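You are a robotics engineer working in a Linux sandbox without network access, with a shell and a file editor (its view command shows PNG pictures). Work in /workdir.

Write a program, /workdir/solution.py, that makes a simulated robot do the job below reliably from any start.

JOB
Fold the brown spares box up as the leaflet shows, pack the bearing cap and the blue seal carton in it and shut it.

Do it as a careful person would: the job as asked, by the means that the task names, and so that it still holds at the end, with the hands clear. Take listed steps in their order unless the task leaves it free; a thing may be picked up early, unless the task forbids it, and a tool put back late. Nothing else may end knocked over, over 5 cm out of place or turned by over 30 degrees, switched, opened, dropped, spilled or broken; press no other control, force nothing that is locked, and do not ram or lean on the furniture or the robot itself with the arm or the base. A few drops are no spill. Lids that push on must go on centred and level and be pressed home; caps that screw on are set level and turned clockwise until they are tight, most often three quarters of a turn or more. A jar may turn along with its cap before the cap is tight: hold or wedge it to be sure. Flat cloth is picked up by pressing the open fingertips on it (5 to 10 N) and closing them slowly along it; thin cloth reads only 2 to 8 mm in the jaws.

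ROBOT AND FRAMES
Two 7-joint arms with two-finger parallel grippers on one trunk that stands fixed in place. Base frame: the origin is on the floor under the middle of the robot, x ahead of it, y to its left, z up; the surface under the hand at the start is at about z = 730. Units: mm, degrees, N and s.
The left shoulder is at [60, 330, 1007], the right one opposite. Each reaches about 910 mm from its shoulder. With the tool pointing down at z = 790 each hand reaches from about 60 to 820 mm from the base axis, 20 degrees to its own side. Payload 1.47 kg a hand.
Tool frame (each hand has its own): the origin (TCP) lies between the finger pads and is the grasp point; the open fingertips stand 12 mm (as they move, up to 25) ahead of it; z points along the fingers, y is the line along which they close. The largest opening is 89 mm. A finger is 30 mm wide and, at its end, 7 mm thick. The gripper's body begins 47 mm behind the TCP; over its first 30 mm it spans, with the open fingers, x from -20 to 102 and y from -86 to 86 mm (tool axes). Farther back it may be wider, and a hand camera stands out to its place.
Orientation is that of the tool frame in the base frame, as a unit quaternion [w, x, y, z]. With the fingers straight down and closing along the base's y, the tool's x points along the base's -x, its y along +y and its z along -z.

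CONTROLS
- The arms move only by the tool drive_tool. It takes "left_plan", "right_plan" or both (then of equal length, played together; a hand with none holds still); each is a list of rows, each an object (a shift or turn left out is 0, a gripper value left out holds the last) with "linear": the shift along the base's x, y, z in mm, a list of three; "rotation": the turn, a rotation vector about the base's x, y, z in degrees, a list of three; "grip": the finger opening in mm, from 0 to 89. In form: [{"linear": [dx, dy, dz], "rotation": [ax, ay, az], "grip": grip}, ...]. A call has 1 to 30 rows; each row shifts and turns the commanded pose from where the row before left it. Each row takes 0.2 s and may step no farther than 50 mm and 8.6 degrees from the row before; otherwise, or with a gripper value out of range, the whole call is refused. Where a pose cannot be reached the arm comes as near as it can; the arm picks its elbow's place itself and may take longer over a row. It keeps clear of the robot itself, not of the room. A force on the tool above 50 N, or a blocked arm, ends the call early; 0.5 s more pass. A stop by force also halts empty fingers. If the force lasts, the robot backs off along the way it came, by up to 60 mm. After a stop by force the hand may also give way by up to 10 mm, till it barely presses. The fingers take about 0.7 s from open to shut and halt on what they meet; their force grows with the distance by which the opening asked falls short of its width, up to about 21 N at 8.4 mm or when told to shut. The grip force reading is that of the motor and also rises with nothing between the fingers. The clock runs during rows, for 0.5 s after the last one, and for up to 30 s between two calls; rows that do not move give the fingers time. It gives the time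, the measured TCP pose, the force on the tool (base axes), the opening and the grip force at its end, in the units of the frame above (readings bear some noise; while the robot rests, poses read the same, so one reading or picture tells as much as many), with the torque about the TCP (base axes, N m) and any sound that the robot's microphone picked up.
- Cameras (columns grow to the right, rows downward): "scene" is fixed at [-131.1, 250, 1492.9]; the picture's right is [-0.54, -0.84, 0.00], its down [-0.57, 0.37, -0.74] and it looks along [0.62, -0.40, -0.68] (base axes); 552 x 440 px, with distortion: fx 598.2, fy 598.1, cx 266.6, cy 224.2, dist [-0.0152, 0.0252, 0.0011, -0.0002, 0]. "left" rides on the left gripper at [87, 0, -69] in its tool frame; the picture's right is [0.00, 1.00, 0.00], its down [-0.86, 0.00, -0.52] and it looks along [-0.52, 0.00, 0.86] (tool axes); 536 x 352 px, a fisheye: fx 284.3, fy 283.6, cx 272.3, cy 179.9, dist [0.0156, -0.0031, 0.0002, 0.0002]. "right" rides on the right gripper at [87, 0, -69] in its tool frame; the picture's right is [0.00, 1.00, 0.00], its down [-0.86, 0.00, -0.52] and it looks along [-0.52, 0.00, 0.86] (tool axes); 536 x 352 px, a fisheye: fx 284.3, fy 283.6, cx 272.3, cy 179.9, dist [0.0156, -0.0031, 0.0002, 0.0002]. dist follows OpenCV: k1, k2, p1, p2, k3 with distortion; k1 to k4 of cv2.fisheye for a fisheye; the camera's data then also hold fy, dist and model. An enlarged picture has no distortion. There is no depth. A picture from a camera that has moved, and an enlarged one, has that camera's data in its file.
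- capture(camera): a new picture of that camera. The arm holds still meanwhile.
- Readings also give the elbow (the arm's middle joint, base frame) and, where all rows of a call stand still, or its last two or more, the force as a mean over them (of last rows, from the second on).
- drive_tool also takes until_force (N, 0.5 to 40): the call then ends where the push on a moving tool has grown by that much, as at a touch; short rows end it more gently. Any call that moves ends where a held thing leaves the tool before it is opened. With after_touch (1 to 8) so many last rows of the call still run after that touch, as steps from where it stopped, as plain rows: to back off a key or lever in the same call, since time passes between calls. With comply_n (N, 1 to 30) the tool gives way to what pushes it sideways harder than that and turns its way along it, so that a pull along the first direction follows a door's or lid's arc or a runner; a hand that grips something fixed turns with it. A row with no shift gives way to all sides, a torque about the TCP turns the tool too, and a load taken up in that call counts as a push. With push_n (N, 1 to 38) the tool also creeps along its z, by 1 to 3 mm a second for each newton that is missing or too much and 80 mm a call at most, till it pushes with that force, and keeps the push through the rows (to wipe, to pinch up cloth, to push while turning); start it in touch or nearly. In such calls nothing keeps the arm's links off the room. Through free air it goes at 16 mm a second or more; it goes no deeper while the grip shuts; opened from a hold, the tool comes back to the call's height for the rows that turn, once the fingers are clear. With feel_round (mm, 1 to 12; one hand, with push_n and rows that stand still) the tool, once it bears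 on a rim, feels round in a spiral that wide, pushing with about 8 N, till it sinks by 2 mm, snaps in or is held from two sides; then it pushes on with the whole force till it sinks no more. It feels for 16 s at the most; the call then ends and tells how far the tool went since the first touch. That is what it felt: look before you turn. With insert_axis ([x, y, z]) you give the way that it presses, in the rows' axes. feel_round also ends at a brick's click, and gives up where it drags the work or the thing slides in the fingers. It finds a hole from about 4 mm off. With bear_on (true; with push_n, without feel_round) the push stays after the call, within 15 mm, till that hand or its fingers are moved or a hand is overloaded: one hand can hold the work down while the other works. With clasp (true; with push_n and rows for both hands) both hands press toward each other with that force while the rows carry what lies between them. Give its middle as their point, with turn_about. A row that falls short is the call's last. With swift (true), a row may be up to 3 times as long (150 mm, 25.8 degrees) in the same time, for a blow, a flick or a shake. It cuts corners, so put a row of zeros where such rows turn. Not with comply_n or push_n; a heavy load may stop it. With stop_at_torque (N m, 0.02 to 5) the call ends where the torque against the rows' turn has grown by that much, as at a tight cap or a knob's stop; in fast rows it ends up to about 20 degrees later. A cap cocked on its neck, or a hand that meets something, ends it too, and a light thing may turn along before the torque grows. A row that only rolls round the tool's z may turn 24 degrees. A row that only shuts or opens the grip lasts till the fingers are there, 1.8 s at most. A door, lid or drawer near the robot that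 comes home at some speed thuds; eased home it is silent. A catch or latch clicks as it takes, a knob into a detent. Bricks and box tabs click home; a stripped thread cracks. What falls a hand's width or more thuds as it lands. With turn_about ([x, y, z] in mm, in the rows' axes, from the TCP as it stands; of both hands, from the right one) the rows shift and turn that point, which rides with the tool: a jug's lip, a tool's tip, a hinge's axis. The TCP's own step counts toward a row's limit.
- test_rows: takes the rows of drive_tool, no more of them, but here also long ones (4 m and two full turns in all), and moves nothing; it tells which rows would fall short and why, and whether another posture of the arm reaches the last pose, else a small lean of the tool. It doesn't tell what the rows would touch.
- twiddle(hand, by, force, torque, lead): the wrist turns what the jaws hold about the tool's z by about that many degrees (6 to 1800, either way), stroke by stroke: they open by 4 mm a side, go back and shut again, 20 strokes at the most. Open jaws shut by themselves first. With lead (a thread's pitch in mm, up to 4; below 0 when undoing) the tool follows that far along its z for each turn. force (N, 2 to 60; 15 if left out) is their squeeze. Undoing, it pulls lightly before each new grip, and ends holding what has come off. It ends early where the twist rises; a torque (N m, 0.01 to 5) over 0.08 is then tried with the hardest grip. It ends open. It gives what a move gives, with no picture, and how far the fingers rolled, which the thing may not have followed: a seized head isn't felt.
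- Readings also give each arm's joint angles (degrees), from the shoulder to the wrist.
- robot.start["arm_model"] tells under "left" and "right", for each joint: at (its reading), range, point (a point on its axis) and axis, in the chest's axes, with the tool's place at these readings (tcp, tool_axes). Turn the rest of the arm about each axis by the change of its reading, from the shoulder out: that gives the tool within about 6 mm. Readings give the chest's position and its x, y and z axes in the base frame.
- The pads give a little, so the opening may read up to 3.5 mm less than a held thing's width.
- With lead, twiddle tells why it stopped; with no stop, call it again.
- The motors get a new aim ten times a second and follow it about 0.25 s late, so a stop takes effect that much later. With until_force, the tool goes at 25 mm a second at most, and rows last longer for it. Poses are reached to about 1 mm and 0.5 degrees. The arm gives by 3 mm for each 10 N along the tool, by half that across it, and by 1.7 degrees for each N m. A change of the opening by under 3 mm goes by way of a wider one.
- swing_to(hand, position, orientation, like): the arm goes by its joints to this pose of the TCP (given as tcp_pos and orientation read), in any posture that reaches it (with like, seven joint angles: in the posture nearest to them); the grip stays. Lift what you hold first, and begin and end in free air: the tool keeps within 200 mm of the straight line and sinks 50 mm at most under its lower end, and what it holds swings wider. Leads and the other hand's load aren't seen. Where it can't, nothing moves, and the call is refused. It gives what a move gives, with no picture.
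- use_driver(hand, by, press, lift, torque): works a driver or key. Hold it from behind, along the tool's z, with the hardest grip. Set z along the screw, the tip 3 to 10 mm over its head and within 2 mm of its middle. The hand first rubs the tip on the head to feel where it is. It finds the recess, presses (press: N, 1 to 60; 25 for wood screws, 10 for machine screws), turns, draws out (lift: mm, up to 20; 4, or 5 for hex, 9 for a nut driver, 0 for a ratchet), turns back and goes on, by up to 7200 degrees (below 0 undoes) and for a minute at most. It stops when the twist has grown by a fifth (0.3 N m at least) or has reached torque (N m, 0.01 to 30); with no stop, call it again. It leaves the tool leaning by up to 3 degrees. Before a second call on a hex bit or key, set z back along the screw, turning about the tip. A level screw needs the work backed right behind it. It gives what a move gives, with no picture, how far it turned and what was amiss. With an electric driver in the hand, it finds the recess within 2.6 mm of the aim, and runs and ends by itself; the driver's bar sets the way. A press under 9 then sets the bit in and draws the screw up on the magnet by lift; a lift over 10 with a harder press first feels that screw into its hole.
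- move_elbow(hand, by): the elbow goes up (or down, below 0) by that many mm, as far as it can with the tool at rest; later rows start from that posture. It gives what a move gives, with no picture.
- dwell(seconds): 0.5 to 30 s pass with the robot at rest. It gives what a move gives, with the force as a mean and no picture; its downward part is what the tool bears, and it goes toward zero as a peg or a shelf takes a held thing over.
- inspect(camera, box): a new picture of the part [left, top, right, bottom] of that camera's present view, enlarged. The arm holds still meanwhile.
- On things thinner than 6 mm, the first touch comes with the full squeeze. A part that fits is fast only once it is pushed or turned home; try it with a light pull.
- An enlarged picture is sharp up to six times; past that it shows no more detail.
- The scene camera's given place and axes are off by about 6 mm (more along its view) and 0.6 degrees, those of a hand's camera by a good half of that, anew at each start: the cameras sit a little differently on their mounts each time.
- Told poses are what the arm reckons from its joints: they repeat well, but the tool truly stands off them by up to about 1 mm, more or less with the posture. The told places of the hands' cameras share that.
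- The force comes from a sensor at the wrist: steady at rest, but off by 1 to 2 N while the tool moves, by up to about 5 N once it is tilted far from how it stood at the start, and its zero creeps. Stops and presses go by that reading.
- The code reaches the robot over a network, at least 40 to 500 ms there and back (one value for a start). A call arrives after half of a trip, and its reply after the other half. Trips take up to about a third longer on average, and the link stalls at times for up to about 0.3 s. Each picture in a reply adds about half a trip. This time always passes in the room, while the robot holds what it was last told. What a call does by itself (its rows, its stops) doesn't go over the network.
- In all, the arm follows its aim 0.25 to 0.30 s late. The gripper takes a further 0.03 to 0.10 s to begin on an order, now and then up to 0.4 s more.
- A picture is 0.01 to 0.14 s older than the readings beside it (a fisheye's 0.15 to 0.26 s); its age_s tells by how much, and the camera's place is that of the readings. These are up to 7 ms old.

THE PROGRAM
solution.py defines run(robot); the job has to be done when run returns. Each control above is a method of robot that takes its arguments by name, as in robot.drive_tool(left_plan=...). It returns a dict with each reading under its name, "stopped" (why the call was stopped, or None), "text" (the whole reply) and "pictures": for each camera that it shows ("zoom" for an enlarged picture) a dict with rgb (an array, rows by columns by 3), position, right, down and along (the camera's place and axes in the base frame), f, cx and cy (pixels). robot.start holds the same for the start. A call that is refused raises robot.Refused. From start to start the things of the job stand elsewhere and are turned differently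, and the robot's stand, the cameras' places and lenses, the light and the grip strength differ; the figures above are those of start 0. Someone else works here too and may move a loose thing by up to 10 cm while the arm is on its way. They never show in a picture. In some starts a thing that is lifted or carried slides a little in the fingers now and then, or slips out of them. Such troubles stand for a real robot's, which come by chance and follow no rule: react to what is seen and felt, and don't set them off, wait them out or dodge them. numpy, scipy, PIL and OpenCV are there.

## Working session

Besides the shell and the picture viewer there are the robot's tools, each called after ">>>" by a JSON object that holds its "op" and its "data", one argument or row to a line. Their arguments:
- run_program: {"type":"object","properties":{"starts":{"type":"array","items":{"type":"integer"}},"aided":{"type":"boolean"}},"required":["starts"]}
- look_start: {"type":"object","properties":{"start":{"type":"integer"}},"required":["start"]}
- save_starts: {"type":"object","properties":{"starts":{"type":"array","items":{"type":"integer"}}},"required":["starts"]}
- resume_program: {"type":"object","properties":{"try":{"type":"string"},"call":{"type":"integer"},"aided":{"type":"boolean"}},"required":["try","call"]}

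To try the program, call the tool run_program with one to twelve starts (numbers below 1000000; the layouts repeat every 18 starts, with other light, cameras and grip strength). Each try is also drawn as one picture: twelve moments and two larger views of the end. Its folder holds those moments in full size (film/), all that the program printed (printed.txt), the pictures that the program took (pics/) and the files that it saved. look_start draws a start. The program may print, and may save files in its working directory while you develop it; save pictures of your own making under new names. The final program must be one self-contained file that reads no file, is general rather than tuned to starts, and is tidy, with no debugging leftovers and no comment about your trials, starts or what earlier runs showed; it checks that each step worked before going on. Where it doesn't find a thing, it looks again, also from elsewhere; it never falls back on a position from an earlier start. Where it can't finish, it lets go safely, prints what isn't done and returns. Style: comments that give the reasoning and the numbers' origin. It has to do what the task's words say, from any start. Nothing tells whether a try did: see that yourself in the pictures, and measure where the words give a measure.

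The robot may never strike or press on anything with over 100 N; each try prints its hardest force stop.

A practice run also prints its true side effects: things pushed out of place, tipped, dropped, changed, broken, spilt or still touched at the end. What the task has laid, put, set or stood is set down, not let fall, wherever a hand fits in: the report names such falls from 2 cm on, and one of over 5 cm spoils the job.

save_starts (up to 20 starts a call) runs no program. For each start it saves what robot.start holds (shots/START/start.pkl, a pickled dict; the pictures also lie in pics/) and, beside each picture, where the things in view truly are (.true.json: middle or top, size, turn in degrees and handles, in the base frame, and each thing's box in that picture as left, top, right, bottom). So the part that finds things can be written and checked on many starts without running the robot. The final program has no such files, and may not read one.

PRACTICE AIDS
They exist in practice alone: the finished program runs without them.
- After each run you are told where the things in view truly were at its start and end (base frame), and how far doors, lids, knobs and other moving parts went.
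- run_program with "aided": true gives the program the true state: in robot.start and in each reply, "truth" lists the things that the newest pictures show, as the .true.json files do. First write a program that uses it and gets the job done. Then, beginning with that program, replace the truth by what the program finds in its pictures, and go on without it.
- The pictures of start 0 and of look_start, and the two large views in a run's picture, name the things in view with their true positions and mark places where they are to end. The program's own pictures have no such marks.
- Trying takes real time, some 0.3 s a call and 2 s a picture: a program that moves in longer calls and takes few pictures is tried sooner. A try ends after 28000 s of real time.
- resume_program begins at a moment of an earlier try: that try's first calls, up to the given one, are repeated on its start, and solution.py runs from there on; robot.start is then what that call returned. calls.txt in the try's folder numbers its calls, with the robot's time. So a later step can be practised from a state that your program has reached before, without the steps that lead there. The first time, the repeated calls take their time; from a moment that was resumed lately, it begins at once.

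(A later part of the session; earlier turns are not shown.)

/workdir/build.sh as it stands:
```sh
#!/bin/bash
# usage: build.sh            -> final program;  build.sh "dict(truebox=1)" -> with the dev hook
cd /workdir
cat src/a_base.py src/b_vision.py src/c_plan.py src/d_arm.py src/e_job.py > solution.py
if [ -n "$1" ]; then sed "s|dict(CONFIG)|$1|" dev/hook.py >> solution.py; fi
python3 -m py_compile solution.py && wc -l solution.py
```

>>> {"op": "run_program", "data": {
  "starts": [7,12,3],
  "aided": true
}}

```text
start 7: the program ran to its end; ended at 228 s after 116 calls; force stops 0; side effects: spares box is still touched; picture: runs/064_start7/film.png
truly, at the start (base frame, mm): brown spares box middle [475.0, -197.0, 732.0], turned 136.0 degrees; bearing cap middle [375.0, 50.0, 742.0], turned -161.0 degrees; brown spares box inside top [474.0, -198.0, 733.0], turned 136.0 degrees; blue seal carton middle [414.0, 161.0, 741.0], turned -178.0 degrees; brown spares box right front ear middle [460.0, -28.0, 732.0], turned to -0.0 degrees (shut 90.0, open 0.0); brown spares box left back ear middle [490.0, -365.0, 732.0], turned to 0.0 degrees (shut 90.0, open 0.0); brown spares box inner wall middle [592.0, -74.0, 732.0], turned to 0.0 degrees (shut 90.0, open 0.0); brown spares box wall top middle [572.0, -94.0, 732.0], turned to 0.0 degrees (shut 90.0, open 0.0); brown spares box back wall middle [398.0, -278.0, 732.0], turned to 0.0 degrees (shut 90.0, open 0.0); brown spares box left side middle [567.0, -284.0, 732.0], turned to 0.0 degrees (shut 90.0, open 0.0); brown spares box left lid wing middle [406.0, -439.0, 732.0], turned to 0.0 degrees (shut 90.0, open 0.0); brown spares box front wall middle [552.0, -115.0, 732.0], turned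 to -0.0 degrees (shut 90.0, open 0.0); brown spares box lid middle [324.0, -356.0, 732.0], turned to -0.0 degrees (shut 90.0, open 0.0); red stock carton middle [788.0, 140.0, 750.0], turned -89.0 degrees; brown spares box right side middle [383.0, -109.0, 732.0], turned to -0.0 degrees (shut 90.0, open 0.0); leaflet middle [764.0, -306.0, 863.0], turned -93.0 degrees
truly, at the end (base frame, mm): brown spares box middle [485.0, -181.0, 731.0], turned -174.0 degrees; bearing cap middle [375.0, 50.0, 742.0], turned -161.0 degrees; brown spares box inside top [485.0, -183.0, 733.0], turned -174.0 degrees; blue seal carton middle [414.0, 161.0, 741.0], turned -178.0 degrees; brown spares box front wall middle [472.0, -70.0, 732.0], turned to 0.1 degrees (shut 90.0, open 0.0); brown spares box wall top middle [469.0, -41.0, 732.0], turned to -0.0 degrees (shut 90.0, open 0.0); brown spares box right side middle [384.0, -192.0, 757.0], turned to 91.0 degrees (shut 90.0, open 0.0); brown spares box left side middle [586.0, -170.0, 757.0], turned to 89.8 degrees (shut 90.0, open 0.0); brown spares box inner wall middle [466.0, -13.0, 732.0], turned to -0.0 degrees (shut 90.0, open 0.0); brown spares box right front ear middle [358.0, -86.0, 757.0], turned to -29.4 degrees (shut 90.0, open 0.0); brown spares box right back ear middle [382.0, -301.0, 757.0], turned to -29.4 degrees (shut 90.0, open 0.0); brown spares box left front ear middle [591.0, -62.0, 757.0], turned to -37.4 degrees (shut 90.0, open 0.0); brown spares box back wall middle [497.0, -293.0, 732.0], turned to 0.1 degrees (shut 90.0, open 0.0); brown spares box left back ear middle [615.0, -273.0, 757.0], turned to -37.4 degrees (shut 90.0, open 0.0); brown spares box right lid wing middle [394.0, -415.0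, 732.0], turned to 0.0 degrees (shut 90.0, open 0.0); brown spares box lid middle [509.0, -399.0, 732.0], turned to -0.1 degrees (shut 90.0, open 0.0)
truly, parts that move: brown spares box right front ear turns from 90 (shut) to 0 (open) degrees: -0 at the start, -55.4 to 0.2 on the way, -29.4 at the end; brown spares box left back ear turns from 90 (shut) to 0 (open) degrees: 0 at the start, -68 to 0.2 on the way, -37.4 at the end; brown spares box inner wall turns from 90 (shut) to 0 (open) degrees: 0 at the start, 0 to 0 on the way, -0 at the end; brown spares box wall top turns from 90 (shut) to 0 (open) degrees: 0 at the start, 0 to 0 on the way, -0 at the end; brown spares box back wall turns from 90 (shut) to 0 (open) degrees: 0 at the start, -0.2 to 0.1 on the way, 0.1 at the end; brown spares box left side turns from 90 (shut) to 0 (open) degrees: 0 at the start, 0 to 157.6 on the way, 89.8 at the end; brown spares box left lid wing turns from 90 (shut) to 0 (open) degrees: 0 at the start, 0 to 0.1 on the way, 0.1 at the end; brown spares box front wall turns from 90 (shut) to 0 (open) degrees: -0 at the start, -0 to 0.2 on the way, 0.1 at the end

start 12: the program ran to its end; ended at 190 s after 94 calls; force stops 0; side effects: spares box is still touched; picture: runs/064_start12/film.png
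truly, at the start (base frame, mm): brown spares box middle [567.0, -110.0, 731.0], turned 164.0 degrees; bearing cap middle [501.0, 120.0, 742.0], turned 4.0 degrees; brown spares box inside top [566.0, -111.0, 733.0], turned 164.0 degrees; blue seal carton middle [395.0, 47.0, 741.0], turned 103.0 degrees; brown spares box lid middle [507.0, -321.0, 731.0], turned to 0.0 degrees (shut 90.0, open 0.0); brown spares box right lid wing middle [394.0, -292.0, 731.0], turned to 0.0 degrees (shut 90.0, open 0.0); brown spares box back wall middle [536.0, -218.0, 731.0], turned to -0.0 degrees (shut 90.0, open 0.0); brown spares box lid flap middle [479.0, -420.0, 731.0], turned to 0.0 degrees (shut 90.0, open 0.0); brown spares box left lid wing middle [619.0, -356.0, 731.0], turned to 0.0 degrees (shut 90.0, open 0.0); brown spares box right back ear middle [414.0, -183.0, 731.0], turned to 0.0 degrees (shut 90.0, open 0.0); brown spares box left back ear middle [659.0, -252.0, 731.0], turned to 0.0 degrees (shut 90.0, open 0.0); brown spares box right side middle [445.0, -75.0, 731.0], turned to 0.0 degrees (shut 90.0, open 0.0); brown spares box right front ear middle [475.0, 33.0, 731.0], turned to -0.0 degrees (shut 90.0, open 0.0); brown spares box left side middle [689.0, -144.0, 731.0], turned to 0.0 degrees (shut 90.0, open 0.0); leaflet middle [818.0, -347.0, 863.0], turned -92.0 degrees; brown spares box inner wall middle [613.0, 53.0, 731.0], turned to -0.0 degrees (shut 90.0, open 0.0)
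truly, at the end (base frame, mm): brown spares box middle [543.0, -154.0, 731.0], turned 165.0 degrees; bearing cap middle [501.0, 120.0, 742.0], turned 4.0 degrees; brown spares box inside top [543.0, -156.0, 733.0], turned 165.0 degrees; blue seal carton middle [395.0, 47.0, 741.0], turned 103.0 degrees; brown spares box front wall middle [573.0, -46.0, 732.0], turned to 0.1 degrees (shut 90.0, open 0.0); brown spares box wall top middle [580.0, -18.0, 732.0], turned to -0.0 degrees (shut 90.0, open 0.0); brown spares box right side middle [445.0, -128.0, 757.0], turned to 90.0 degrees (shut 90.0, open 0.0); brown spares box left side middle [639.0, -180.0, 757.0], turned to 94.1 degrees (shut 90.0, open 0.0); brown spares box inner wall middle [587.0, 9.0, 732.0], turned to -0.0 degrees (shut 90.0, open 0.0); brown spares box left back ear middle [629.0, -287.0, 758.0], turned to -38.6 degrees (shut 90.0, open 0.0); brown spares box right front ear middle [461.0, -19.0, 757.0], turned to -26.1 degrees (shut 90.0, open 0.0); brown spares box left front ear middle [685.0, -83.0, 758.0], turned to -38.6 degrees (shut 90.0, open 0.0); brown spares box back wall middle [514.0, -263.0, 732.0], turned to 0.1 degrees (shut 90.0, open 0.0); brown spares box right back ear middle [405.0, -230.0, 757.0], turned to -26.1 degrees (shut 90.0, open 0.0); leaflet middle [818.0, -347.0, 863.0], turned -92.0 degrees; brown spares box left lid wing middle [598.0, -400.0, 732.0], turned to 0.1 degrees (shut 90.0, open 0.0)
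truly, parts that move: brown spares box lid turns from 90 (shut) to 0 (open) degrees: 0 at the start, -0.1 to 0 on the way, -0.1 at the end; brown spares box right lid wing turns from 90 (shut) to 0 (open) degrees: 0 at the start, 0 to 0.2 on the way, 0.2 at the end; brown spares box back wall turns from 90 (shut) to 0 (open) degrees: -0 at the start, -0 to 0.1 on the way, 0.1 at the end; brown spares box lid flap turns from 90 (shut) to 0 (open) degrees: 0 at the start, 0 to 0 on the way, 0 at the end; brown spares box left lid wing turns from 90 (shut) to 0 (open) degrees: 0 at the start, 0 to 0.1 on the way, 0.1 at the end; brown spares box right back ear turns from 90 (shut) to 0 (open) degrees: 0 at the start, -50.8 to 0.2 on the way, -26.1 at the end; brown spares box left back ear turns from 90 (shut) to 0 (open) degrees: 0 at the start, -69.7 to 0.2 on the way, -38.6 at the end; brown spares box right side turns from 90 (shut) to 0 (open) degrees: 0 at the start, 0 to 152.5 on the way, 90 at the end

start 3: the program ran to its end; ended at 169 s after 90 calls; force stops 0; side effects: spares box is still touched; picture: runs/064_start3/film.png
truly, at the start (base frame, mm): brown spares box middle [455.0, -123.0, 731.0], turned -163.0 degrees; bearing cap middle [527.0, 169.0, 742.0], turned 110.0 degrees; brown spares box inside top [456.0, -124.0, 733.0], turned -163.0 degrees; blue seal carton middle [343.0, 176.0, 741.0], turned -13.0 degrees; brown spares box back wall middle [489.0, -230.0, 731.0], turned to -0.0 degrees (shut 90.0, open 0.0); brown spares box right side middle [334.0, -160.0, 731.0], turned to 0.0 degrees (shut 90.0, open 0.0); brown spares box inner wall middle [405.0, 39.0, 731.0], turned to -0.0 degrees (shut 90.0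, open 0.0); brown spares box right back ear middle [367.0, -267.0, 731.0], turned to 0.0 degrees (shut 90.0, open 0.0); brown spares box front wall middle [422.0, -15.0, 731.0], turned to -0.0 degrees (shut 90.0, open 0.0); brown spares box left side middle [577.0, -85.0, 731.0], turned to 0.0 degrees (shut 90.0, open 0.0); brown spares box wall top middle [414.0, 12.0, 731.0], turned to -0.0 degrees (shut 90.0, open 0.0); brown spares box right front ear middle [301.0, -53.0, 731.0], turned to -0.0 degrees (shut 90.0, open 0.0); brown spares box left back ear middle [610.0, -192.0, 731.0], turned to 0.0 degrees (shut 90.0, open 0.0); brown spares box lid middle [520.0, -332.0, 731.0], turned to 0.0 degrees (shut 90.0, open 0.0); brown spares box left front ear middle [544.0, 22.0, 731.0], turned to -0.0 degrees (shut 90.0, open 0.0); brown spares box right lid wing middle [409.0, -370.0, 731.0], turned to 0.0 degrees (shut 90.0, open 0.0)
truly, at the end (base frame, mm): brown spares box middle [466.0, -76.0, 731.0], turned -163.0 degrees; bearing cap middle [527.0, 169.0, 742.0], turned 110.0 degrees; brown spares box inside top [467.0, -77.0, 733.0], turned -163.0 degrees; blue seal carton middle [343.0, 176.0, 741.0], turned -13.0 degrees; brown spares box front wall middle [432.0, 32.0, 732.0], turned to 0.1 degrees (shut 90.0, open 0.0); brown spares box wall top middle [424.0, 59.0, 732.0], turned to -0.0 degrees (shut 90.0, open 0.0); brown spares box right side middle [370.0, -106.0, 757.0], turned to 91.3 degrees (shut 90.0, open 0.0); brown spares box left side middle [561.0, -46.0, 757.0], turned to 94.1 degrees (shut 90.0, open 0.0); brown spares box inner wall middle [415.0, 86.0, 732.0], turned to -0.0 degrees (shut 90.0, open 0.0); brown spares box right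 back ear middle [389.0, -213.0, 757.0], turned to -29.1 degrees (shut 90.0, open 0.0); brown spares box right front ear middle [324.0, -6.0, 757.0], turned to -29.1 degrees (shut 90.0, open 0.0); brown spares box left front ear middle [547.0, 61.0, 758.0], turned to -39.0 degrees (shut 90.0, open 0.0); brown spares box back wall middle [500.0, -183.0, 732.0], turned to 0.1 degrees (shut 90.0, open 0.0); brown spares box left back ear middle [610.0, -141.0, 758.0], turned to -39.0 degrees (shut 90.0, open 0.0); brown spares box right lid wing middle [421.0, -323.0, 732.0], turned to 0.0 degrees (shut 90.0, open 0.0); brown spares box lid middle [532.0, -285.0, 732.0], turned to -0.1 degrees (shut 90.0, open 0.0)
truly, parts that move: brown spares box back wall turns from 90 (shut) to 0 (open) degrees: -0 at the start, -0 to 0.1 on the way, 0.1 at the end; brown spares box right side turns from 90 (shut) to 0 (open) degrees: 0 at the start, 0 to 153.6 on the way, 91.3 at the end; brown spares box inner wall turns from 90 (shut) to 0 (open) degrees: -0 at the start, -0 to -0 on the way, -0 at the end; brown spares box right back ear turns from 90 (shut) to 0 (open) degrees: 0 at the start, -54.8 to 0.2 on the way, -29.1 at the end; brown spares box front wall turns from 90 (shut) to 0 (open) degrees: -0 at the start, -0 to 0.1 on the way, 0.1 at the end; brown spares box left side turns from 90 (shut) to 0 (open) degrees: 0 at the start, 0 to 158.3 on the way, 94.1 at the end; brown spares box wall top turns from 90 (shut) to 0 (open) degrees: -0 at the start, -0 to -0 on the way, -0 at the end; brown spares box right front ear turns from 90 (shut) to 0 (open) degrees: -0 at the start, -54.9 to -0 on the way, -29.1 at the end
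```

```bash
cd /workdir && for s in 7 12 3; do grep -h "FORCED\|located\|PRINT\|STOP" runs/064_start$s/log.txt | head -6 | cut -c1-120; done; ./build.sh && grep -c "DEV HOOK" solution.py; mkdir -p src_ok064 && cp src/*.py src_ok064/ && cp solution.py tmp/final65.py
```

```text
FORCED DRAG [ 474.7 -197.4 -43.6] [ 405.7 -255.3 -43.6]
located [ 474.6 -196.8 -43.6] err [-0.2 0.2 -0.1]
located [ 454.6 -218.8 -43.5] err [ 0.4 -0.3 -0.1]
located [ 455.6 -220. -43.6] err [ 0. -0. -0.]
located [ 452.1 -213.9 -42.7] err [ 0. -0.3 -0.1]
located [ 483.1 -182. 5.8] err [ 0.1 -0. -0.1]
FORCED DRAG [ 567.9 -110.6 -15.7] [ 522.9 -188.5 -15.7]
located [ 568.2 -110.5 -15.7] err [ 1.3 -0.3 0.1]
located [ 544.6 -153.8 -15.3] err [ 1.5 -0.1 -0. ]
located [ 545.3 -154.8 -15.4] err [ 1.5 -0.1 0. ]
located [ 547.6 -155.7 -13.8] err [ 1. -0.7 0.1]
FORCED DRAG [ 455.4 -123.5 17.2] [467.5 -54.5 17.2]
located [ 455.8 -123. 17.2] err [ 0.7 -0.2 0. ]
located [464.7 -75.3 17.5] err [ 0.2 -0.3 0.2]
located [465.2 -75.6 17.4] err [ 0.2 0. -0. ]
located [462.7 -77. 16.3] err [-0.1 0.1 0.2]
1513 solution.py
0
```

>>> {"op": "run_program", "data": {
  "starts": [37,39,43,45,46,47,48,49,50,51,52,53]
}}

```text
start 37: the program ran to its end; ended at 767 s after 351 calls; force stops 0; side effects: none; picture: runs/065_start37/film.png
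truly, at the start (base frame, mm): brown spares box middle [540.0, -25.0, 731.0], turned 174.0 degrees; bearing cap middle [662.0, 188.0, 742.0], turned 14.0 degrees; brown spares box inside top [540.0, -26.0, 733.0], turned 174.0 degrees; blue seal carton middle [652.0, 337.0, 741.0], turned -46.0 degrees; brown spares box right back ear middle [403.0, -123.0, 731.0], turned to 0.0 degrees (shut 90.0, open 0.0); brown spares box right lid wing middle [402.0, -235.0, 731.0], turned to 0.0 degrees (shut 90.0, open 0.0); brown spares box back wall middle [529.0, -136.0, 731.0], turned to -0.0 degrees (shut 90.0, open 0.0); brown spares box lid middle [519.0, -243.0, 731.0], turned to 0.0 degrees (shut 90.0, open 0.0); brown spares box right side middle [414.0, -12.0, 731.0], turned to 0.0 degrees (shut 90.0, open 0.0); brown spares box right front ear middle [425.0, 100.0, 731.0], turned to -0.0 degrees (shut 90.0, open 0.0); brown spares box inner wall middle [557.0, 144.0, 731.0], turned to -0.0 degrees (shut 90.0, open 0.0); brown spares box wall top middle [554.0, 116.0, 731.0], turned to -0.0 degrees (shut 90.0, open 0.0); brown spares box lid flap middle [509.0, -345.0, 731.0], turned to 0.0 degrees (shut 90.0, open 0.0); brown spares box front wall middle [551.0, 87.0, 731.0], turned to -0.0 degrees (shut 90.0, open 0.0); brown spares box left back ear middle [656.0, -148.0, 731.0], turned to 0.0 degrees (shut 90.0, open 0.0); brown spares box left lid wing middle [635.0, -258.0, 731.0], turned to 0.0 degrees (shut 90.0, open 0.0)
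truly, at the end (base frame, mm): brown spares box wall top middle [533.0, 49.0, 783.0], turned to 81.6 degrees (shut 90.0, open 0.0); brown spares box front wall middle [533.0, 52.0, 757.0], turned to 89.5 degrees (shut 90.0, open 0.0); brown spares box lid flap middle [534.0, 41.0, 765.0], turned to 88.2 degrees (shut 90.0, open 0.0); brown spares box inner wall middle [533.0, 45.0, 758.0], turned to 97.5 degrees (shut 90.0, open 0.0); brown spares box lid middle [541.0, -41.0, 784.0], turned to 91.4 degrees (shut 90.0, open 0.0); brown spares box right lid wing middle [446.0, -46.0, 764.0], turned to 96.0 degrees (shut 90.0, open 0.0); brown spares box right side middle [439.0, -43.0, 757.0], turned to 89.9 degrees (shut 90.0, open 0.0); brown spares box left side middle [642.0, -25.0, 757.0], turned to 90.2 degrees (shut 90.0, open 0.0); brown spares box back wall middle [548.0, -122.0, 757.0], turned to 87.5 degrees (shut 90.0, open 0.0); leaflet middle [881.0, -326.0, 863.0], turned -94.0 degrees; gauge caddy middle [590.0, 495.0, 748.0], turned -90.0 degrees
truly, parts that move: brown spares box right back ear turns from 90 (shut) to 0 (open) degrees: 0 at the start, -52.9 to 154.7 on the way, 87.8 at the end; brown spares box right lid wing turns from 90 (shut) to 0 (open) degrees: 0 at the start, 0 to 164.9 on the way, 96 at the end; brown spares box back wall turns from 90 (shut) to 0 (open) degrees: -0 at the start, -0.1 to 90.5 on the way, 87.5 at the end; brown spares box lid turns from 90 (shut) to 0 (open) degrees: 0 at the start, -0.8 to 92 on the way, 91.4 at the end; brown spares box right side turns from 90 (shut) to 0 (open) degrees: 0 at the start, 0 to 153 on the way, 89.9 at the end; brown spares box right front ear turns from 90 (shut) to 0 (open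) degrees: -0 at the start, -52.9 to 155.1 on the way, 89.6 at the end; brown spares box inner wall turns from 90 (shut) to 0 (open) degrees: -0 at the start, -0 to 109.6 on the way, 97.5 at the end; brown spares box wall top turns from 90 (shut) to 0 (open) degrees: -0 at the start, -0 to 97.5 on the way, 81.6 at the end
The box is folded, packed and shut.

start 39: the program ran to its end; ended at 777 s after 359 calls; force stops 0; side effects: none; picture: runs/065_start39/film.png
truly, at the start (base frame, mm): brown spares box middle [455.0, -123.0, 731.0], turned -163.0 degrees; bearing cap middle [527.0, 169.0, 742.0], turned 110.0 degrees; brown spares box inside top [456.0, -124.0, 733.0], turned -163.0 degrees; blue seal carton middle [343.0, 176.0, 741.0], turned -13.0 degrees; brown spares box inner wall middle [405.0, 39.0, 731.0], turned to -0.0 degrees (shut 90.0, open 0.0); brown spares box right back ear middle [367.0, -267.0, 731.0], turned to 0.0 degrees (shut 90.0, open 0.0); brown spares box wall top middle [414.0, 12.0, 731.0], turned to -0.0 degrees (shut 90.0, open 0.0); brown spares box back wall middle [489.0, -230.0, 731.0], turned to -0.0 degrees (shut 90.0, open 0.0); brown spares box right side middle [334.0, -160.0, 731.0], turned to 0.0 degrees (shut 90.0, open 0.0); brown spares box left front ear middle [544.0, 22.0, 731.0], turned to -0.0 degrees (shut 90.0, open 0.0); brown spares box front wall middle [422.0, -15.0, 731.0], turned to -0.0 degrees (shut 90.0, open 0.0); brown spares box right lid wing middle [409.0, -370.0, 731.0], turned to 0.0 degrees (shut 90.0, open 0.0); brown spares box lid middle [520.0, -332.0, 731.0], turned to 0.0 degrees (shut 90.0, open 0.0); brown spares box right front ear middle [301.0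, -53.0, 731.0], turned to -0.0 degrees (shut 90.0, open 0.0); brown spares box left back ear middle [610.0, -192.0, 731.0], turned to 0.0 degrees (shut 90.0, open 0.0); brown spares box left side middle [577.0, -85.0, 731.0], turned to 0.0 degrees (shut 90.0, open 0.0)
truly, at the end (base frame, mm): brown spares box wall top middle [436.0, 40.0, 783.0], turned to 81.1 degrees (shut 90.0, open 0.0); brown spares box back wall middle [463.0, -129.0, 757.0], turned to 87.5 degrees (shut 90.0, open 0.0); brown spares box lid flap middle [437.0, 32.0, 763.0], turned to 87.8 degrees (shut 90.0, open 0.0); brown spares box front wall middle [436.0, 43.0, 757.0], turned to 89.5 degrees (shut 90.0, open 0.0); leaflet middle [798.0, -281.0, 863.0], turned -104.0 degrees; brown spares box inner wall middle [437.0, 36.0, 758.0], turned to 98.0 degrees (shut 90.0, open 0.0); brown spares box lid middle [450.0, -50.0, 783.0], turned to 91.8 degrees (shut 90.0, open 0.0); brown spares box right side middle [349.0, -59.0, 757.0], turned to 90.0 degrees (shut 90.0, open 0.0); brown spares box left side middle [550.0, -26.0, 757.0], turned to 90.0 degrees (shut 90.0, open 0.0); gauge caddy middle [490.0, 445.0, 748.0], turned -90.0 degrees
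truly, parts that move: brown spares box inner wall turns from 90 (shut) to 0 (open) degrees: -0 at the start, -0 to 109.4 on the way, 98 at the end; brown spares box right back ear turns from 90 (shut) to 0 (open) degrees: 0 at the start, -51 to 150.9 on the way, 89.5 at the end; brown spares box wall top turns from 90 (shut) to 0 (open) degrees: -0 at the start, -0 to 97.5 on the way, 81.1 at the end; brown spares box back wall turns from 90 (shut) to 0 (open) degrees: -0 at the start, -0.1 to 90.5 on the way, 87.5 at the end; brown spares box right side turns from 90 (shut) to 0 (open) degrees: 0 at the start, 0 to 152.5 on the way, 90 at the end; brown spares box left front ear turns from 90 (shut) to 0 (open) degrees: -0 at the start, -63.3 to 158.7 on the way, 89.6 at the end; brown spares box front wall turns from 90 (shut) to 0 (open) degrees: -0 at the start, -0 to 90.5 on the way, 89.5 at the end; brown spares box right lid wing turns from 90 (shut) to 0 (open) degrees: 0 at the start, 0 to 164.5 on the way, 95.8 at the end
The box is folded, packed and shut.

start 43: the program ran to its end; ended at 784 s after 369 calls; force stops 0; side effects: none; picture: runs/065_start43/film.png
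truly, at the start (base frame, mm): brown spares box middle [475.0, -197.0, 732.0], turned 136.0 degrees; bearing cap middle [375.0, 51.0, 742.0], turned -161.0 degrees; brown spares box inside top [474.0, -198.0, 733.0], turned 136.0 degrees; blue seal carton middle [414.0, 161.0, 741.0], turned -178.0 degrees; brown spares box back wall middle [398.0, -278.0, 732.0], turned to 0.0 degrees (shut 90.0, open 0.0); brown spares box right front ear middle [460.0, -28.0, 732.0], turned to -0.0 degrees (shut 90.0, open 0.0); brown spares box left side middle [567.0, -284.0, 732.0], turned to 0.0 degrees (shut 90.0, open 0.0); brown spares box left back ear middle [490.0, -365.0, 732.0], turned to 0.0 degrees (shut 90.0, open 0.0); brown spares box right side middle [383.0, -109.0, 732.0], turned to -0.0 degrees (shut 90.0, open 0.0); brown spares box right back ear middle [306.0, -190.0, 732.0], turned to 0.0 degrees (shut 90.0, open 0.0); brown spares box lid middle [324.0, -356.0, 732.0], turned to -0.0 degrees (shut 90.0, open 0.0); brown spares box front wall middle [552.0, -115.0, 732.0], turned to -0.0 degrees (shut 90.0, open 0.0); brown spares box wall top middle [572.0, -94.0, 732.0], turned to 0.0 degrees (shut 90.0, open 0.0); brown spares box left lid wing middle [406.0, -438.0, 732.0], turned to 0.0 degrees (shut 90.0, open 0.0); brown spares box inner wall middle [592.0, -74.0, 732.0], turned to 0.0 degrees (shut 90.0, open 0.0); brown spares box left front ear middle [644.0, -202.0, 732.0], turned to 0.0 degrees (shut 90.0, open 0.0)
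truly, at the end (base frame, mm): brown spares box wall top middle [429.0, -77.0, 783.0], turned to 81.3 degrees (shut 90.0, open 0.0); brown spares box back wall middle [446.0, -248.0, 757.0], turned to 87.5 degrees (shut 90.0, open 0.0); brown spares box lid flap middle [429.0, -86.0, 764.0], turned to 88.0 degrees (shut 90.0, open 0.0); brown spares box front wall middle [428.0, -74.0, 757.0], turned to 89.5 degrees (shut 90.0, open 0.0); brown spares box inner wall middle [429.0, -81.0, 758.0], turned to 97.8 degrees (shut 90.0, open 0.0); brown spares box lid middle [438.0, -168.0, 784.0], turned to 91.6 degrees (shut 90.0, open 0.0); leaflet middle [766.0, -306.0, 863.0], turned -93.0 degrees; brown spares box left lid wing middle [532.0, -154.0, 764.0], turned to 95.8 degrees (shut 90.0, open 0.0); brown spares box left side middle [538.0, -150.0, 757.0], turned to 90.2 degrees (shut 90.0, open 0.0); brown spares box right side middle [336.0, -171.0, 757.0], turned to 89.9 degrees (shut 90.0, open 0.0)
truly, parts that move: brown spares box back wall turns from 90 (shut) to 0 (open) degrees: 0 at the start, -0.2 to 90.5 on the way, 87.5 at the end; brown spares box right front ear turns from 90 (shut) to 0 (open) degrees: -0 at the start, -57 to 155.1 on the way, 89.6 at the end; brown spares box left side turns from 90 (shut) to 0 (open) degrees: 0 at the start, 0 to 157.9 on the way, 90.2 at the end; brown spares box left back ear turns from 90 (shut) to 0 (open) degrees: 0 at the start, -68.8 to 156.3 on the way, 89.5 at the end; brown spares box right side turns from 90 (shut) to 0 (open) degrees: -0 at the start, -0 to 154.2 on the way, 89.9 at the end; brown spares box right back ear turns from 90 (shut) to 0 (open) degrees: 0 at the start, -57 to 155 on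 the way, 89.5 at the end; brown spares box lid turns from 90 (shut) to 0 (open) degrees: -0 at the start, -0.2 to 92 on the way, 91.6 at the end; brown spares box front wall turns from 90 (shut) to 0 (open) degrees: -0 at the start, -0 to 90.5 on the way, 89.5 at the end
The box is folded, packed and shut.

start 45: the program ran to its end; ended at 694 s after 348 calls; force stops 0; side effects: none; picture: runs/065_start45/film.png
truly, at the start (base frame, mm): brown spares box middle [441.0, -4.0, 731.0], turned 171.0 degrees; bearing cap middle [689.0, 108.0, 742.0], turned -1.0 degrees; brown spares box inside top [441.0, -5.0, 733.0], turned 171.0 degrees; blue seal carton middle [508.0, 283.0, 741.0], turned 109.0 degrees; brown spares box left side middle [567.0, -24.0, 731.0], turned to 0.0 degrees (shut 90.0, open 0.0); brown spares box left back ear middle [549.0, -134.0, 731.0], turned to 0.0 degrees (shut 90.0, open 0.0); brown spares box back wall middle [423.0, -114.0, 731.0], turned to -0.0 degrees (shut 90.0, open 0.0); brown spares box left front ear middle [584.0, 87.0, 731.0], turned to -0.0 degrees (shut 90.0, open 0.0); brown spares box left lid wing middle [521.0, -242.0, 731.0], turned to 0.0 degrees (shut 90.0, open 0.0); brown spares box front wall middle [459.0, 107.0, 731.0], turned to -0.0 degrees (shut 90.0, open 0.0); brown spares box lid middle [406.0, -220.0, 731.0], turned to 0.0 degrees (shut 90.0, open 0.0); brown spares box wall top middle [463.0, 136.0, 731.0], turned to -0.0 degrees (shut 90.0, open 0.0); brown spares box right side middle [315.0, 17.0, 731.0], turned to 0.0 degrees (shut 90.0, open 0.0); brown spares box right back ear middle [298.0, -94.0, 731.0], turned to 0.0 degrees (shut 90.0, open 0.0); gauge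 caddy middle [490.0, 445.0, 748.0], turned -90.0 degrees; brown spares box inner wall middle [468.0, 164.0, 731.0], turned to -0.0 degrees (shut 90.0, open 0.0)
truly, at the end (base frame, mm): brown spares box wall top middle [431.0, 84.0, 783.0], turned to 81.9 degrees (shut 90.0, open 0.0); brown spares box front wall middle [430.0, 88.0, 757.0], turned to 89.5 degrees (shut 90.0, open 0.0); brown spares box lid flap middle [433.0, 76.0, 764.0], turned to 88.0 degrees (shut 90.0, open 0.0); brown spares box inner wall middle [432.0, 81.0, 758.0], turned to 97.2 degrees (shut 90.0, open 0.0); brown spares box lid middle [453.0, -4.0, 784.0], turned to 91.6 degrees (shut 90.0, open 0.0); brown spares box right lid wing middle [360.0, -23.0, 764.0], turned to 95.9 degrees (shut 90.0, open 0.0); brown spares box back wall middle [472.0, -82.0, 757.0], turned to 87.5 degrees (shut 90.0, open 0.0); brown spares box left side middle [550.0, 27.0, 757.0], turned to 90.1 degrees (shut 90.0, open 0.0); brown spares box right side middle [352.0, -21.0, 757.0], turned to 89.8 degrees (shut 90.0, open 0.0); leaflet middle [847.0, -321.0, 863.0], turned -89.0 degrees; gauge caddy middle [490.0, 445.0, 748.0], turned -90.0 degrees
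truly, parts that move: brown spares box left side turns from 90 (shut) to 0 (open) degrees: 0 at the start, 0 to 156.6 on the way, 90.1 at the end; brown spares box left back ear turns from 90 (shut) to 0 (open) degrees: 0 at the start, -64.6 to 159.1 on the way, 90.7 at the end; brown spares box back wall turns from 90 (shut) to 0 (open) degrees: -0 at the start, -0.1 to 90.5 on the way, 87.5 at the end; brown spares box left front ear turns from 90 (shut) to 0 (open) degrees: -0 at the start, -64.7 to 160.5 on the way, 89.6 at the end; brown spares box left lid wing turns from 90 (shut) to 0 (open) degrees: 0 at the start, 0 to 165.7 on the way, 95.8 at the end; brown spares box front wall turns from 90 (shut) to 0 (open) degrees: -0 at the start, -0 to 90.6 on the way, 89.5 at the end; brown spares box lid turns from 90 (shut) to 0 (open) degrees: 0 at the start, -1.3 to 92.1 on the way, 91.6 at the end; brown spares box wall top turns from 90 (shut) to 0 (open) degrees: -0 at the start, -0 to 97.5 on the way, 81.9 at the end
The box is folded, packed and shut.

start 46: the program ran to its end; ended at 818 s after 378 calls; force stops 0; side effects: none; picture: runs/065_start46/film.png
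truly, at the start (base frame, mm): brown spares box middle [487.0, -113.0, 731.0], turned -170.0 degrees; bearing cap middle [611.0, 147.0, 742.0], turned 136.0 degrees; brown spares box inside top [488.0, -114.0, 733.0], turned -170.0 degrees; blue seal carton middle [368.0, 161.0, 741.0], turned 124.0 degrees; brown spares box right side middle [362.0, -135.0, 731.0], turned to 0.0 degrees (shut 90.0, open 0.0); brown spares box back wall middle [507.0, -223.0, 731.0], turned to -0.0 degrees (shut 90.0, open 0.0); brown spares box right back ear middle [382.0, -245.0, 731.0], turned to 0.0 degrees (shut 90.0, open 0.0); brown spares box inner wall middle [457.0, 54.0, 731.0], turned to -0.0 degrees (shut 90.0, open 0.0); brown spares box front wall middle [467.0, -2.0, 731.0], turned to -0.0 degrees (shut 90.0, open 0.0); brown spares box right front ear middle [342.0, -25.0, 731.0], turned to -0.0 degrees (shut 90.0, open 0.0); brown spares box wall top middle [462.0, 26.0, 731.0], turned to -0.0 degrees (shut 90.0, open 0.0); brown spares box lid middle [526.0, -328.0, 731.0], turned to 0.0 degrees (shut 90.0, open 0.0); brown spares box right lid wing middle [412.0, -353.0, 731.0], turned to 0.0 degrees (shut 90.0, open 0.0); brown spares box left side middle [612.0, -90.0, 731.0], turned to 0.0 degrees (shut 90.0, open 0.0); brown spares box left back ear middle [632.0, -200.0, 731.0], turned to 0.0 degrees (shut 90.0, open 0.0); brown spares box left front ear middle [592.0, 21.0, 731.0], turned to -0.0 degrees (shut 90.0, open 0.0)
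truly, at the end (base frame, mm): brown spares box wall top middle [437.0, -52.0, 783.0], turned to 82.1 degrees (shut 90.0, open 0.0); leaflet middle [772.0, -393.0, 863.0], turned -91.0 degrees; brown spares box back wall middle [457.0, -222.0, 757.0], turned to 87.5 degrees (shut 90.0, open 0.0); brown spares box lid flap middle [438.0, -60.0, 763.0], turned to 87.8 degrees (shut 90.0, open 0.0); brown spares box front wall middle [437.0, -49.0, 757.0], turned to 89.5 degrees (shut 90.0, open 0.0); brown spares box inner wall middle [438.0, -56.0, 758.0], turned to 97.0 degrees (shut 90.0, open 0.0); brown spares box lid middle [448.0, -142.0, 783.0], turned to 91.8 degrees (shut 90.0, open 0.0); brown spares box right lid wing middle [353.0, -150.0, 764.0], turned to 96.3 degrees (shut 90.0, open 0.0); brown spares box left side middle [548.0, -124.0, 757.0], turned to 90.1 degrees (shut 90.0, open 0.0); brown spares box right side middle [346.0, -147.0, 757.0], turned to 89.8 degrees (shut 90.0, open 0.0)
truly, parts that move: brown spares box right side turns from 90 (shut) to 0 (open) degrees: 0 at the start, 0 to 153.7 on the way, 89.8 at the end; brown spares box back wall turns from 90 (shut) to 0 (open) degrees: -0 at the start, -0.1 to 90.5 on the way, 87.5 at the end; brown spares box right back ear turns from 90 (shut) to 0 (open) degrees: 0 at the start, -55.2 to 155.5 on the way, 89.4 at the end; brown spares box inner wall turns from 90 (shut) to 0 (open) degrees: -0 at the start, -0 to 109.3 on the way, 97 at the end; brown spares box front wall turns from 90 (shut) to 0 (open) degrees: -0 at the start, -0 to 90.5 on the way, 89.5 at the end; brown spares box right front ear turns from 90 (shut) to 0 (open) degrees: -0 at the start, -55.2 to 151.2 on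 the way, 89.6 at the end; brown spares box wall top turns from 90 (shut) to 0 (open) degrees: -0 at the start, -0 to 97.3 on the way, 82.1 at the end; brown spares box lid turns from 90 (shut) to 0 (open) degrees: 0 at the start, -0.3 to 92.3 on the way, 91.8 at the end
Trying again: an item slipped out of the fingers
The box is folded, packed and shut.

start 47: the program ran to its end; ended at 649 s after 351 calls; force stops 0; side effects: none; picture: runs/065_start47/film.png
truly, at the start (base frame, mm): brown spares box middle [407.0, -28.0, 731.0], turned -163.0 degrees; bearing cap middle [320.0, 314.0, 742.0], turned -68.0 degrees; brown spares box inside top [407.0, -29.0, 733.0], turned -163.0 degrees; blue seal carton middle [435.0, 273.0, 741.0], turned 122.0 degrees; gauge caddy middle [441.0, 545.0, 748.0], turned -90.0 degrees; brown spares box left side middle [528.0, 9.0, 731.0], turned to 0.0 degrees (shut 90.0, open 0.0); brown spares box front wall middle [374.0, 80.0, 731.0], turned to -0.0 degrees (shut 90.0, open 0.0); brown spares box left front ear middle [496.0, 117.0, 731.0], turned to -0.0 degrees (shut 90.0, open 0.0); brown spares box back wall middle [439.0, -135.0, 731.0], turned to -0.0 degrees (shut 90.0, open 0.0); brown spares box left back ear middle [561.0, -98.0, 731.0], turned to 0.0 degrees (shut 90.0, open 0.0); brown spares box wall top middle [366.0, 107.0, 731.0], turned to -0.0 degrees (shut 90.0, open 0.0); brown spares box inner wall middle [358.0, 135.0, 731.0], turned to -0.0 degrees (shut 90.0, open 0.0); brown spares box right side middle [285.0, -65.0, 731.0], turned to 0.0 degrees (shut 90.0, open 0.0); leaflet middle [748.0, -126.0, 863.0], turned -94.0 degrees; brown spares box right front ear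 middle [253.0, 43.0, 731.0], turned to -0.0 degrees (shut 90.0, open 0.0); brown spares box right back ear middle [318.0, -171.0, 731.0], turned to 0.0 degrees (shut 90.0, open 0.0)
truly, at the end (base frame, mm): brown spares box wall top middle [365.0, 178.0, 783.0], turned to 84.2 degrees (shut 90.0, open 0.0); brown spares box front wall middle [364.0, 181.0, 757.0], turned to 89.5 degrees (shut 90.0, open 0.0); brown spares box lid flap middle [367.0, 170.0, 764.0], turned to 87.9 degrees (shut 90.0, open 0.0); brown spares box inner wall middle [366.0, 174.0, 758.0], turned to 95.0 degrees (shut 90.0, open 0.0); brown spares box lid middle [388.0, 90.0, 784.0], turned to 91.7 degrees (shut 90.0, open 0.0); leaflet middle [748.0, -126.0, 863.0], turned -94.0 degrees; brown spares box right lid wing middle [295.0, 69.0, 764.0], turned to 94.7 degrees (shut 90.0, open 0.0); brown spares box right side middle [288.0, 71.0, 757.0], turned to 89.6 degrees (shut 90.0, open 0.0); brown spares box left side middle [484.0, 124.0, 757.0], turned to 90.0 degrees (shut 90.0, open 0.0); brown spares box back wall middle [409.0, 12.0, 757.0], turned to 87.5 degrees (shut 90.0, open 0.0); gauge caddy middle [441.0, 545.0, 748.0], turned -90.0 degrees
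truly, parts that move: brown spares box left side turns from 90 (shut) to 0 (open) degrees: 0 at the start, 0 to 157.6 on the way, 90 at the end; brown spares box front wall turns from 90 (shut) to 0 (open) degrees: -0 at the start, -0 to 90.5 on the way, 89.5 at the end; brown spares box left front ear turns from 90 (shut) to 0 (open) degrees: -0 at the start, -68.1 to 157.7 on the way, 89.6 at the end; brown spares box back wall turns from 90 (shut) to 0 (open) degrees: -0 at the start, -0.1 to 90.5 on the way, 87.5 at the end; brown spares box left back ear turns from 90 (shut) to 0 (open) degrees: 0 at the start, -68 to 159.4 on the way, 89.5 at the end; brown spares box wall top turns from 90 (shut) to 0 (open) degrees: -0 at the start, -0 to 97.1 on the way, 84.2 at the end; brown spares box inner wall turns from 90 (shut) to 0 (open) degrees: -0 at the start, -0 to 109.1 on the way, 95 at the end; brown spares box right side turns from 90 (shut) to 0 (open) degrees: 0 at the start, 0 to 154.6 on the way, 89.6 at the end
The box is folded, packed and shut.

start 48: the program ran to its end; ended at 793 s after 371 calls; force stops 0; side effects: none; picture: runs/065_start48/film.png
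truly, at the start (base frame, mm): brown spares box middle [567.0, -110.0, 731.0], turned 164.0 degrees; bearing cap middle [501.0, 120.0, 742.0], turned 4.0 degrees; brown spares box inside top [566.0, -111.0, 733.0], turned 164.0 degrees; blue seal carton middle [395.0, 47.0, 741.0], turned 103.0 degrees; brown spares box lid middle [507.0, -321.0, 731.0], turned to 0.0 degrees (shut 90.0, open 0.0); brown spares box left lid wing middle [619.0, -356.0, 731.0], turned to 0.0 degrees (shut 90.0, open 0.0); brown spares box lid flap middle [479.0, -420.0, 731.0], turned to 0.0 degrees (shut 90.0, open 0.0); brown spares box back wall middle [536.0, -218.0, 731.0], turned to -0.0 degrees (shut 90.0, open 0.0); brown spares box left back ear middle [659.0, -252.0, 731.0], turned to 0.0 degrees (shut 90.0, open 0.0); leaflet middle [818.0, -347.0, 863.0], turned -92.0 degrees; brown spares box right lid wing middle [394.0, -292.0, 731.0], turned to 0.0 degrees (shut 90.0, open 0.0); brown spares box right front ear middle [475.0, 33.0, 731.0], turned to -0.0 degrees (shut 90.0, open 0.0); brown spares box right back ear middle [414.0, -183.0, 731.0], turned to 0.0 degrees (shut 90.0, open 0.0); brown spares box left side middle [689.0, -144.0, 731.0], turned to 0.0 degrees (shut 90.0, open 0.0); brown spares box inner wall middle [613.0, 53.0, 731.0], turned to -0.0 degrees (shut 90.0, open 0.0); brown spares box wall top middle [605.0, 26.0, 731.0], turned to -0.0 degrees (shut 90.0, open 0.0)
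truly, at the end (base frame, mm): brown spares box wall top middle [453.0, -54.0, 783.0], turned to 81.3 degrees (shut 90.0, open 0.0); brown spares box back wall middle [469.0, -225.0, 757.0], turned to 87.5 degrees (shut 90.0, open 0.0); brown spares box lid flap middle [453.0, -62.0, 764.0], turned to 88.1 degrees (shut 90.0, open 0.0); brown spares box front wall middle [452.0, -51.0, 757.0], turned to 89.5 degrees (shut 90.0, open 0.0); brown spares box inner wall middle [453.0, -58.0, 758.0], turned to 97.8 degrees (shut 90.0, open 0.0); brown spares box lid middle [461.0, -144.0, 784.0], turned to 91.5 degrees (shut 90.0, open 0.0); leaflet middle [818.0, -347.0, 863.0], turned -92.0 degrees; brown spares box right lid wing middle [367.0, -150.0, 764.0], turned to 96.3 degrees (shut 90.0, open 0.0); brown spares box left lid wing middle [556.0, -132.0, 764.0], turned to 95.2 degrees (shut 90.0, open 0.0); brown spares box right side middle [359.0, -147.0, 757.0], turned to 89.8 degrees (shut 90.0, open 0.0); brown spares box left side middle [562.0, -128.0, 757.0], turned to 90.0 degrees (shut 90.0, open 0.0)
truly, parts that move: brown spares box lid turns from 90 (shut) to 0 (open) degrees: 0 at the start, -0.2 to 91.9 on the way, 91.5 at the end; brown spares box left lid wing turns from 90 (shut) to 0 (open) degrees: 0 at the start, 0 to 164.1 on the way, 95.2 at the end; brown spares box lid flap turns from 90 (shut) to 0 (open) degrees: 0 at the start, 0 to 146.4 on the way, 88.1 at the end; brown spares box back wall turns from 90 (shut) to 0 (open) degrees: -0 at the start, -0.1 to 90.5 on the way, 87.5 at the end; brown spares box left back ear turns from 90 (shut) to 0 (open) degrees: 0 at the start, -68.4 to 157.3 on the way, 89.5 at the end; brown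 spares box right lid wing turns from 90 (shut) to 0 (open) degrees: 0 at the start, 0 to 166 on the way, 96.3 at the end; brown spares box right front ear turns from 90 (shut) to 0 (open) degrees: -0 at the start, -50.5 to 152.6 on the way, 89.6 at the end; brown spares box right back ear turns from 90 (shut) to 0 (open) degrees: 0 at the start, -50.5 to 155.6 on the way, 89.4 at the end
The box is folded, packed and shut.

start 49: the program ran to its end; ended at 659 s after 345 calls; force stops 0; side effects: none; picture: runs/065_start49/film.png
truly, at the start (base frame, mm): brown spares box middle [508.0, -163.0, 731.0], turned -171.0 degrees; bearing cap middle [677.0, 142.0, 742.0], turned -42.0 degrees; brown spares box inside top [509.0, -165.0, 733.0], turned -171.0 degrees; blue seal carton middle [515.0, 129.0, 741.0], turned 132.0 degrees; gauge caddy middle [540.0, 445.0, 748.0], turned -90.0 degrees; brown spares box right side middle [383.0, -182.0, 731.0], turned to 0.0 degrees (shut 90.0, open 0.0); brown spares box right back ear middle [400.0, -293.0, 731.0], turned to 0.0 degrees (shut 90.0, open 0.0); brown spares box right front ear middle [366.0, -71.0, 731.0], turned to -0.0 degrees (shut 90.0, open 0.0); brown spares box back wall middle [525.0, -274.0, 731.0], turned to -0.0 degrees (shut 90.0, open 0.0); brown spares box front wall middle [491.0, -52.0, 731.0], turned to -0.0 degrees (shut 90.0, open 0.0); brown spares box wall top middle [487.0, -24.0, 731.0], turned to -0.0 degrees (shut 90.0, open 0.0); brown spares box inner wall middle [483.0, 4.0, 731.0], turned to -0.0 degrees (shut 90.0, open 0.0); brown spares box left side middle [634.0, -144.0, 731.0], turned to 0.0 degrees (shut 90.0, open 0.0); brown spares box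 right lid wing middle [426.0, -401.0, 731.0], turned to 0.0 degrees (shut 90.0, open 0.0); brown spares box lid middle [541.0, -380.0, 731.0], turned to 0.0 degrees (shut 90.0, open 0.0); brown spares box left back ear middle [651.0, -255.0, 731.0], turned to 0.0 degrees (shut 90.0, open 0.0)
truly, at the end (base frame, mm): brown spares box wall top middle [466.0, -39.0, 783.0], turned to 81.6 degrees (shut 90.0, open 0.0); brown spares box front wall middle [466.0, -36.0, 757.0], turned to 89.5 degrees (shut 90.0, open 0.0); brown spares box lid flap middle [467.0, -47.0, 764.0], turned to 87.9 degrees (shut 90.0, open 0.0); brown spares box inner wall middle [467.0, -43.0, 758.0], turned to 97.5 degrees (shut 90.0, open 0.0); brown spares box lid middle [479.0, -129.0, 784.0], turned to 91.7 degrees (shut 90.0, open 0.0); brown spares box left side middle [579.0, -107.0, 757.0], turned to 90.2 degrees (shut 90.0, open 0.0); brown spares box right side middle [378.0, -137.0, 757.0], turned to 89.8 degrees (shut 90.0, open 0.0); brown spares box back wall middle [491.0, -209.0, 757.0], turned to 87.5 degrees (shut 90.0, open 0.0); gauge caddy middle [540.0, 445.0, 748.0], turned -90.0 degrees; leaflet middle [904.0, -282.0, 863.0], turned -83.0 degrees
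truly, parts that move: brown spares box right side turns from 90 (shut) to 0 (open) degrees: 0 at the start, 0 to 152.7 on the way, 89.8 at the end; brown spares box right back ear turns from 90 (shut) to 0 (open) degrees: 0 at the start, -51.9 to 151.5 on the way, 85.4 at the end; brown spares box right front ear turns from 90 (shut) to 0 (open) degrees: -0 at the start, -51.9 to 152.8 on the way, 89.6 at the end; brown spares box back wall turns from 90 (shut) to 0 (open) degrees: -0 at the start, -0.1 to 90.5 on the way, 87.5 at the end; brown spares box front wall turns from 90 (shut) to 0 (open) degrees: -0 at the start, -0 to 90.5 on the way, 89.5 at the end; brown spares box wall top turns from 90 (shut) to 0 (open) degrees: -0 at the start, -0 to 97 on the way, 81.6 at the end; brown spares box inner wall turns from 90 (shut) to 0 (open) degrees: -0 at the start, -0 to 109.7 on the way, 97.5 at the end; brown spares box left side turns from 90 (shut) to 0 (open) degrees: 0 at the start, 0 to 157.8 on the way, 90.2 at the end
The box is folded, packed and shut.

start 50: the program ran to its end; ended at 632 s after 335 calls; force stops 0; side effects: none; picture: runs/065_start50/film.png
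truly, at the start (base frame, mm): brown spares box middle [493.0, -146.0, 731.0], turned 175.0 degrees; bearing cap middle [739.0, 85.0, 742.0], turned 129.0 degrees; brown spares box inside top [493.0, -147.0, 733.0], turned 175.0 degrees; blue seal carton middle [572.0, 98.0, 741.0], turned -179.0 degrees; brown spares box inner wall middle [508.0, 23.0, 731.0], turned to -0.0 degrees (shut 90.0, open 0.0); brown spares box wall top middle [506.0, -5.0, 731.0], turned to -0.0 degrees (shut 90.0, open 0.0); brown spares box right back ear middle [357.0, -246.0, 731.0], turned to 0.0 degrees (shut 90.0, open 0.0); brown spares box right side middle [367.0, -135.0, 731.0], turned to 0.0 degrees (shut 90.0, open 0.0); brown spares box back wall middle [484.0, -258.0, 731.0], turned to -0.0 degrees (shut 90.0, open 0.0); brown spares box front wall middle [503.0, -34.0, 731.0], turned to -0.0 degrees (shut 90.0, open 0.0); brown spares box right front ear middle [377.0, -23.0, 731.0], turned to -0.0 degrees (shut 90.0, open 0.0); brown spares box right lid wing middle [358.0, -357.0, 731.0], turned to 0.0 degrees (shut 90.0, open 0.0); brown spares box lid middle [474.0, -364.0, 731.0], turned to 0.0 degrees (shut 90.0, open 0.0); brown spares box left front ear middle [630.0, -45.0, 731.0], turned to -0.0 degrees (shut 90.0, open 0.0); brown spares box left back ear middle [610.0, -268.0, 731.0], turned to 0.0 degrees (shut 90.0, open 0.0); brown spares box left side middle [620.0, -157.0, 731.0], turned to 0.0 degrees (shut 90.0, open 0.0)
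truly, at the end (base frame, mm): brown spares box wall top middle [460.0, -54.0, 783.0], turned to 81.5 degrees (shut 90.0, open 0.0); brown spares box front wall middle [460.0, -51.0, 757.0], turned to 89.5 degrees (shut 90.0, open 0.0); brown spares box lid flap middle [460.0, -63.0, 764.0], turned to 88.0 degrees (shut 90.0, open 0.0); brown spares box inner wall middle [460.0, -58.0, 758.0], turned to 97.6 degrees (shut 90.0, open 0.0); brown spares box lid middle [465.0, -145.0, 784.0], turned to 91.6 degrees (shut 90.0, open 0.0); brown spares box right side middle [363.0, -143.0, 757.0], turned to 89.8 degrees (shut 90.0, open 0.0); brown spares box left side middle [566.0, -132.0, 757.0], turned to 90.2 degrees (shut 90.0, open 0.0); brown spares box back wall middle [469.0, -225.0, 757.0], turned to 87.5 degrees (shut 90.0, open 0.0); gauge caddy middle [490.0, 445.0, 748.0], turned -90.0 degrees; leaflet middle [842.0, -268.0, 863.0], turned -80.0 degrees
truly, parts that move: brown spares box inner wall turns from 90 (shut) to 0 (open) degrees: -0 at the start, -0 to 109.6 on the way, 97.6 at the end; brown spares box wall top turns from 90 (shut) to 0 (open) degrees: -0 at the start, -0 to 96.9 on the way, 81.5 at the end; brown spares box right back ear turns from 90 (shut) to 0 (open) degrees: 0 at the start, -50.2 to 154.5 on the way, 90 at the end; brown spares box right side turns from 90 (shut) to 0 (open) degrees: 0 at the start, 0 to 152.3 on the way, 89.8 at the end; brown spares box back wall turns from 90 (shut) to 0 (open) degrees: -0 at the start, -0.1 to 90.5 on the way, 87.5 at the end; brown spares box front wall turns from 90 (shut) to 0 (open) degrees: -0 at the start, -0 to 90.5 on the way, 89.5 at the end; brown spares box right front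 ear turns from 90 (shut) to 0 (open) degrees: -0 at the start, -50.3 to 153.2 on the way, 89.6 at the end; brown spares box right lid wing turns from 90 (shut) to 0 (open) degrees: 0 at the start, 0 to 166 on the way, 95.7 at the end
The box is folded, packed and shut.

start 51: the program ran to its end; ended at 680 s after 348 calls; force stops 0; side effects: none; picture: runs/065_start51/film.png
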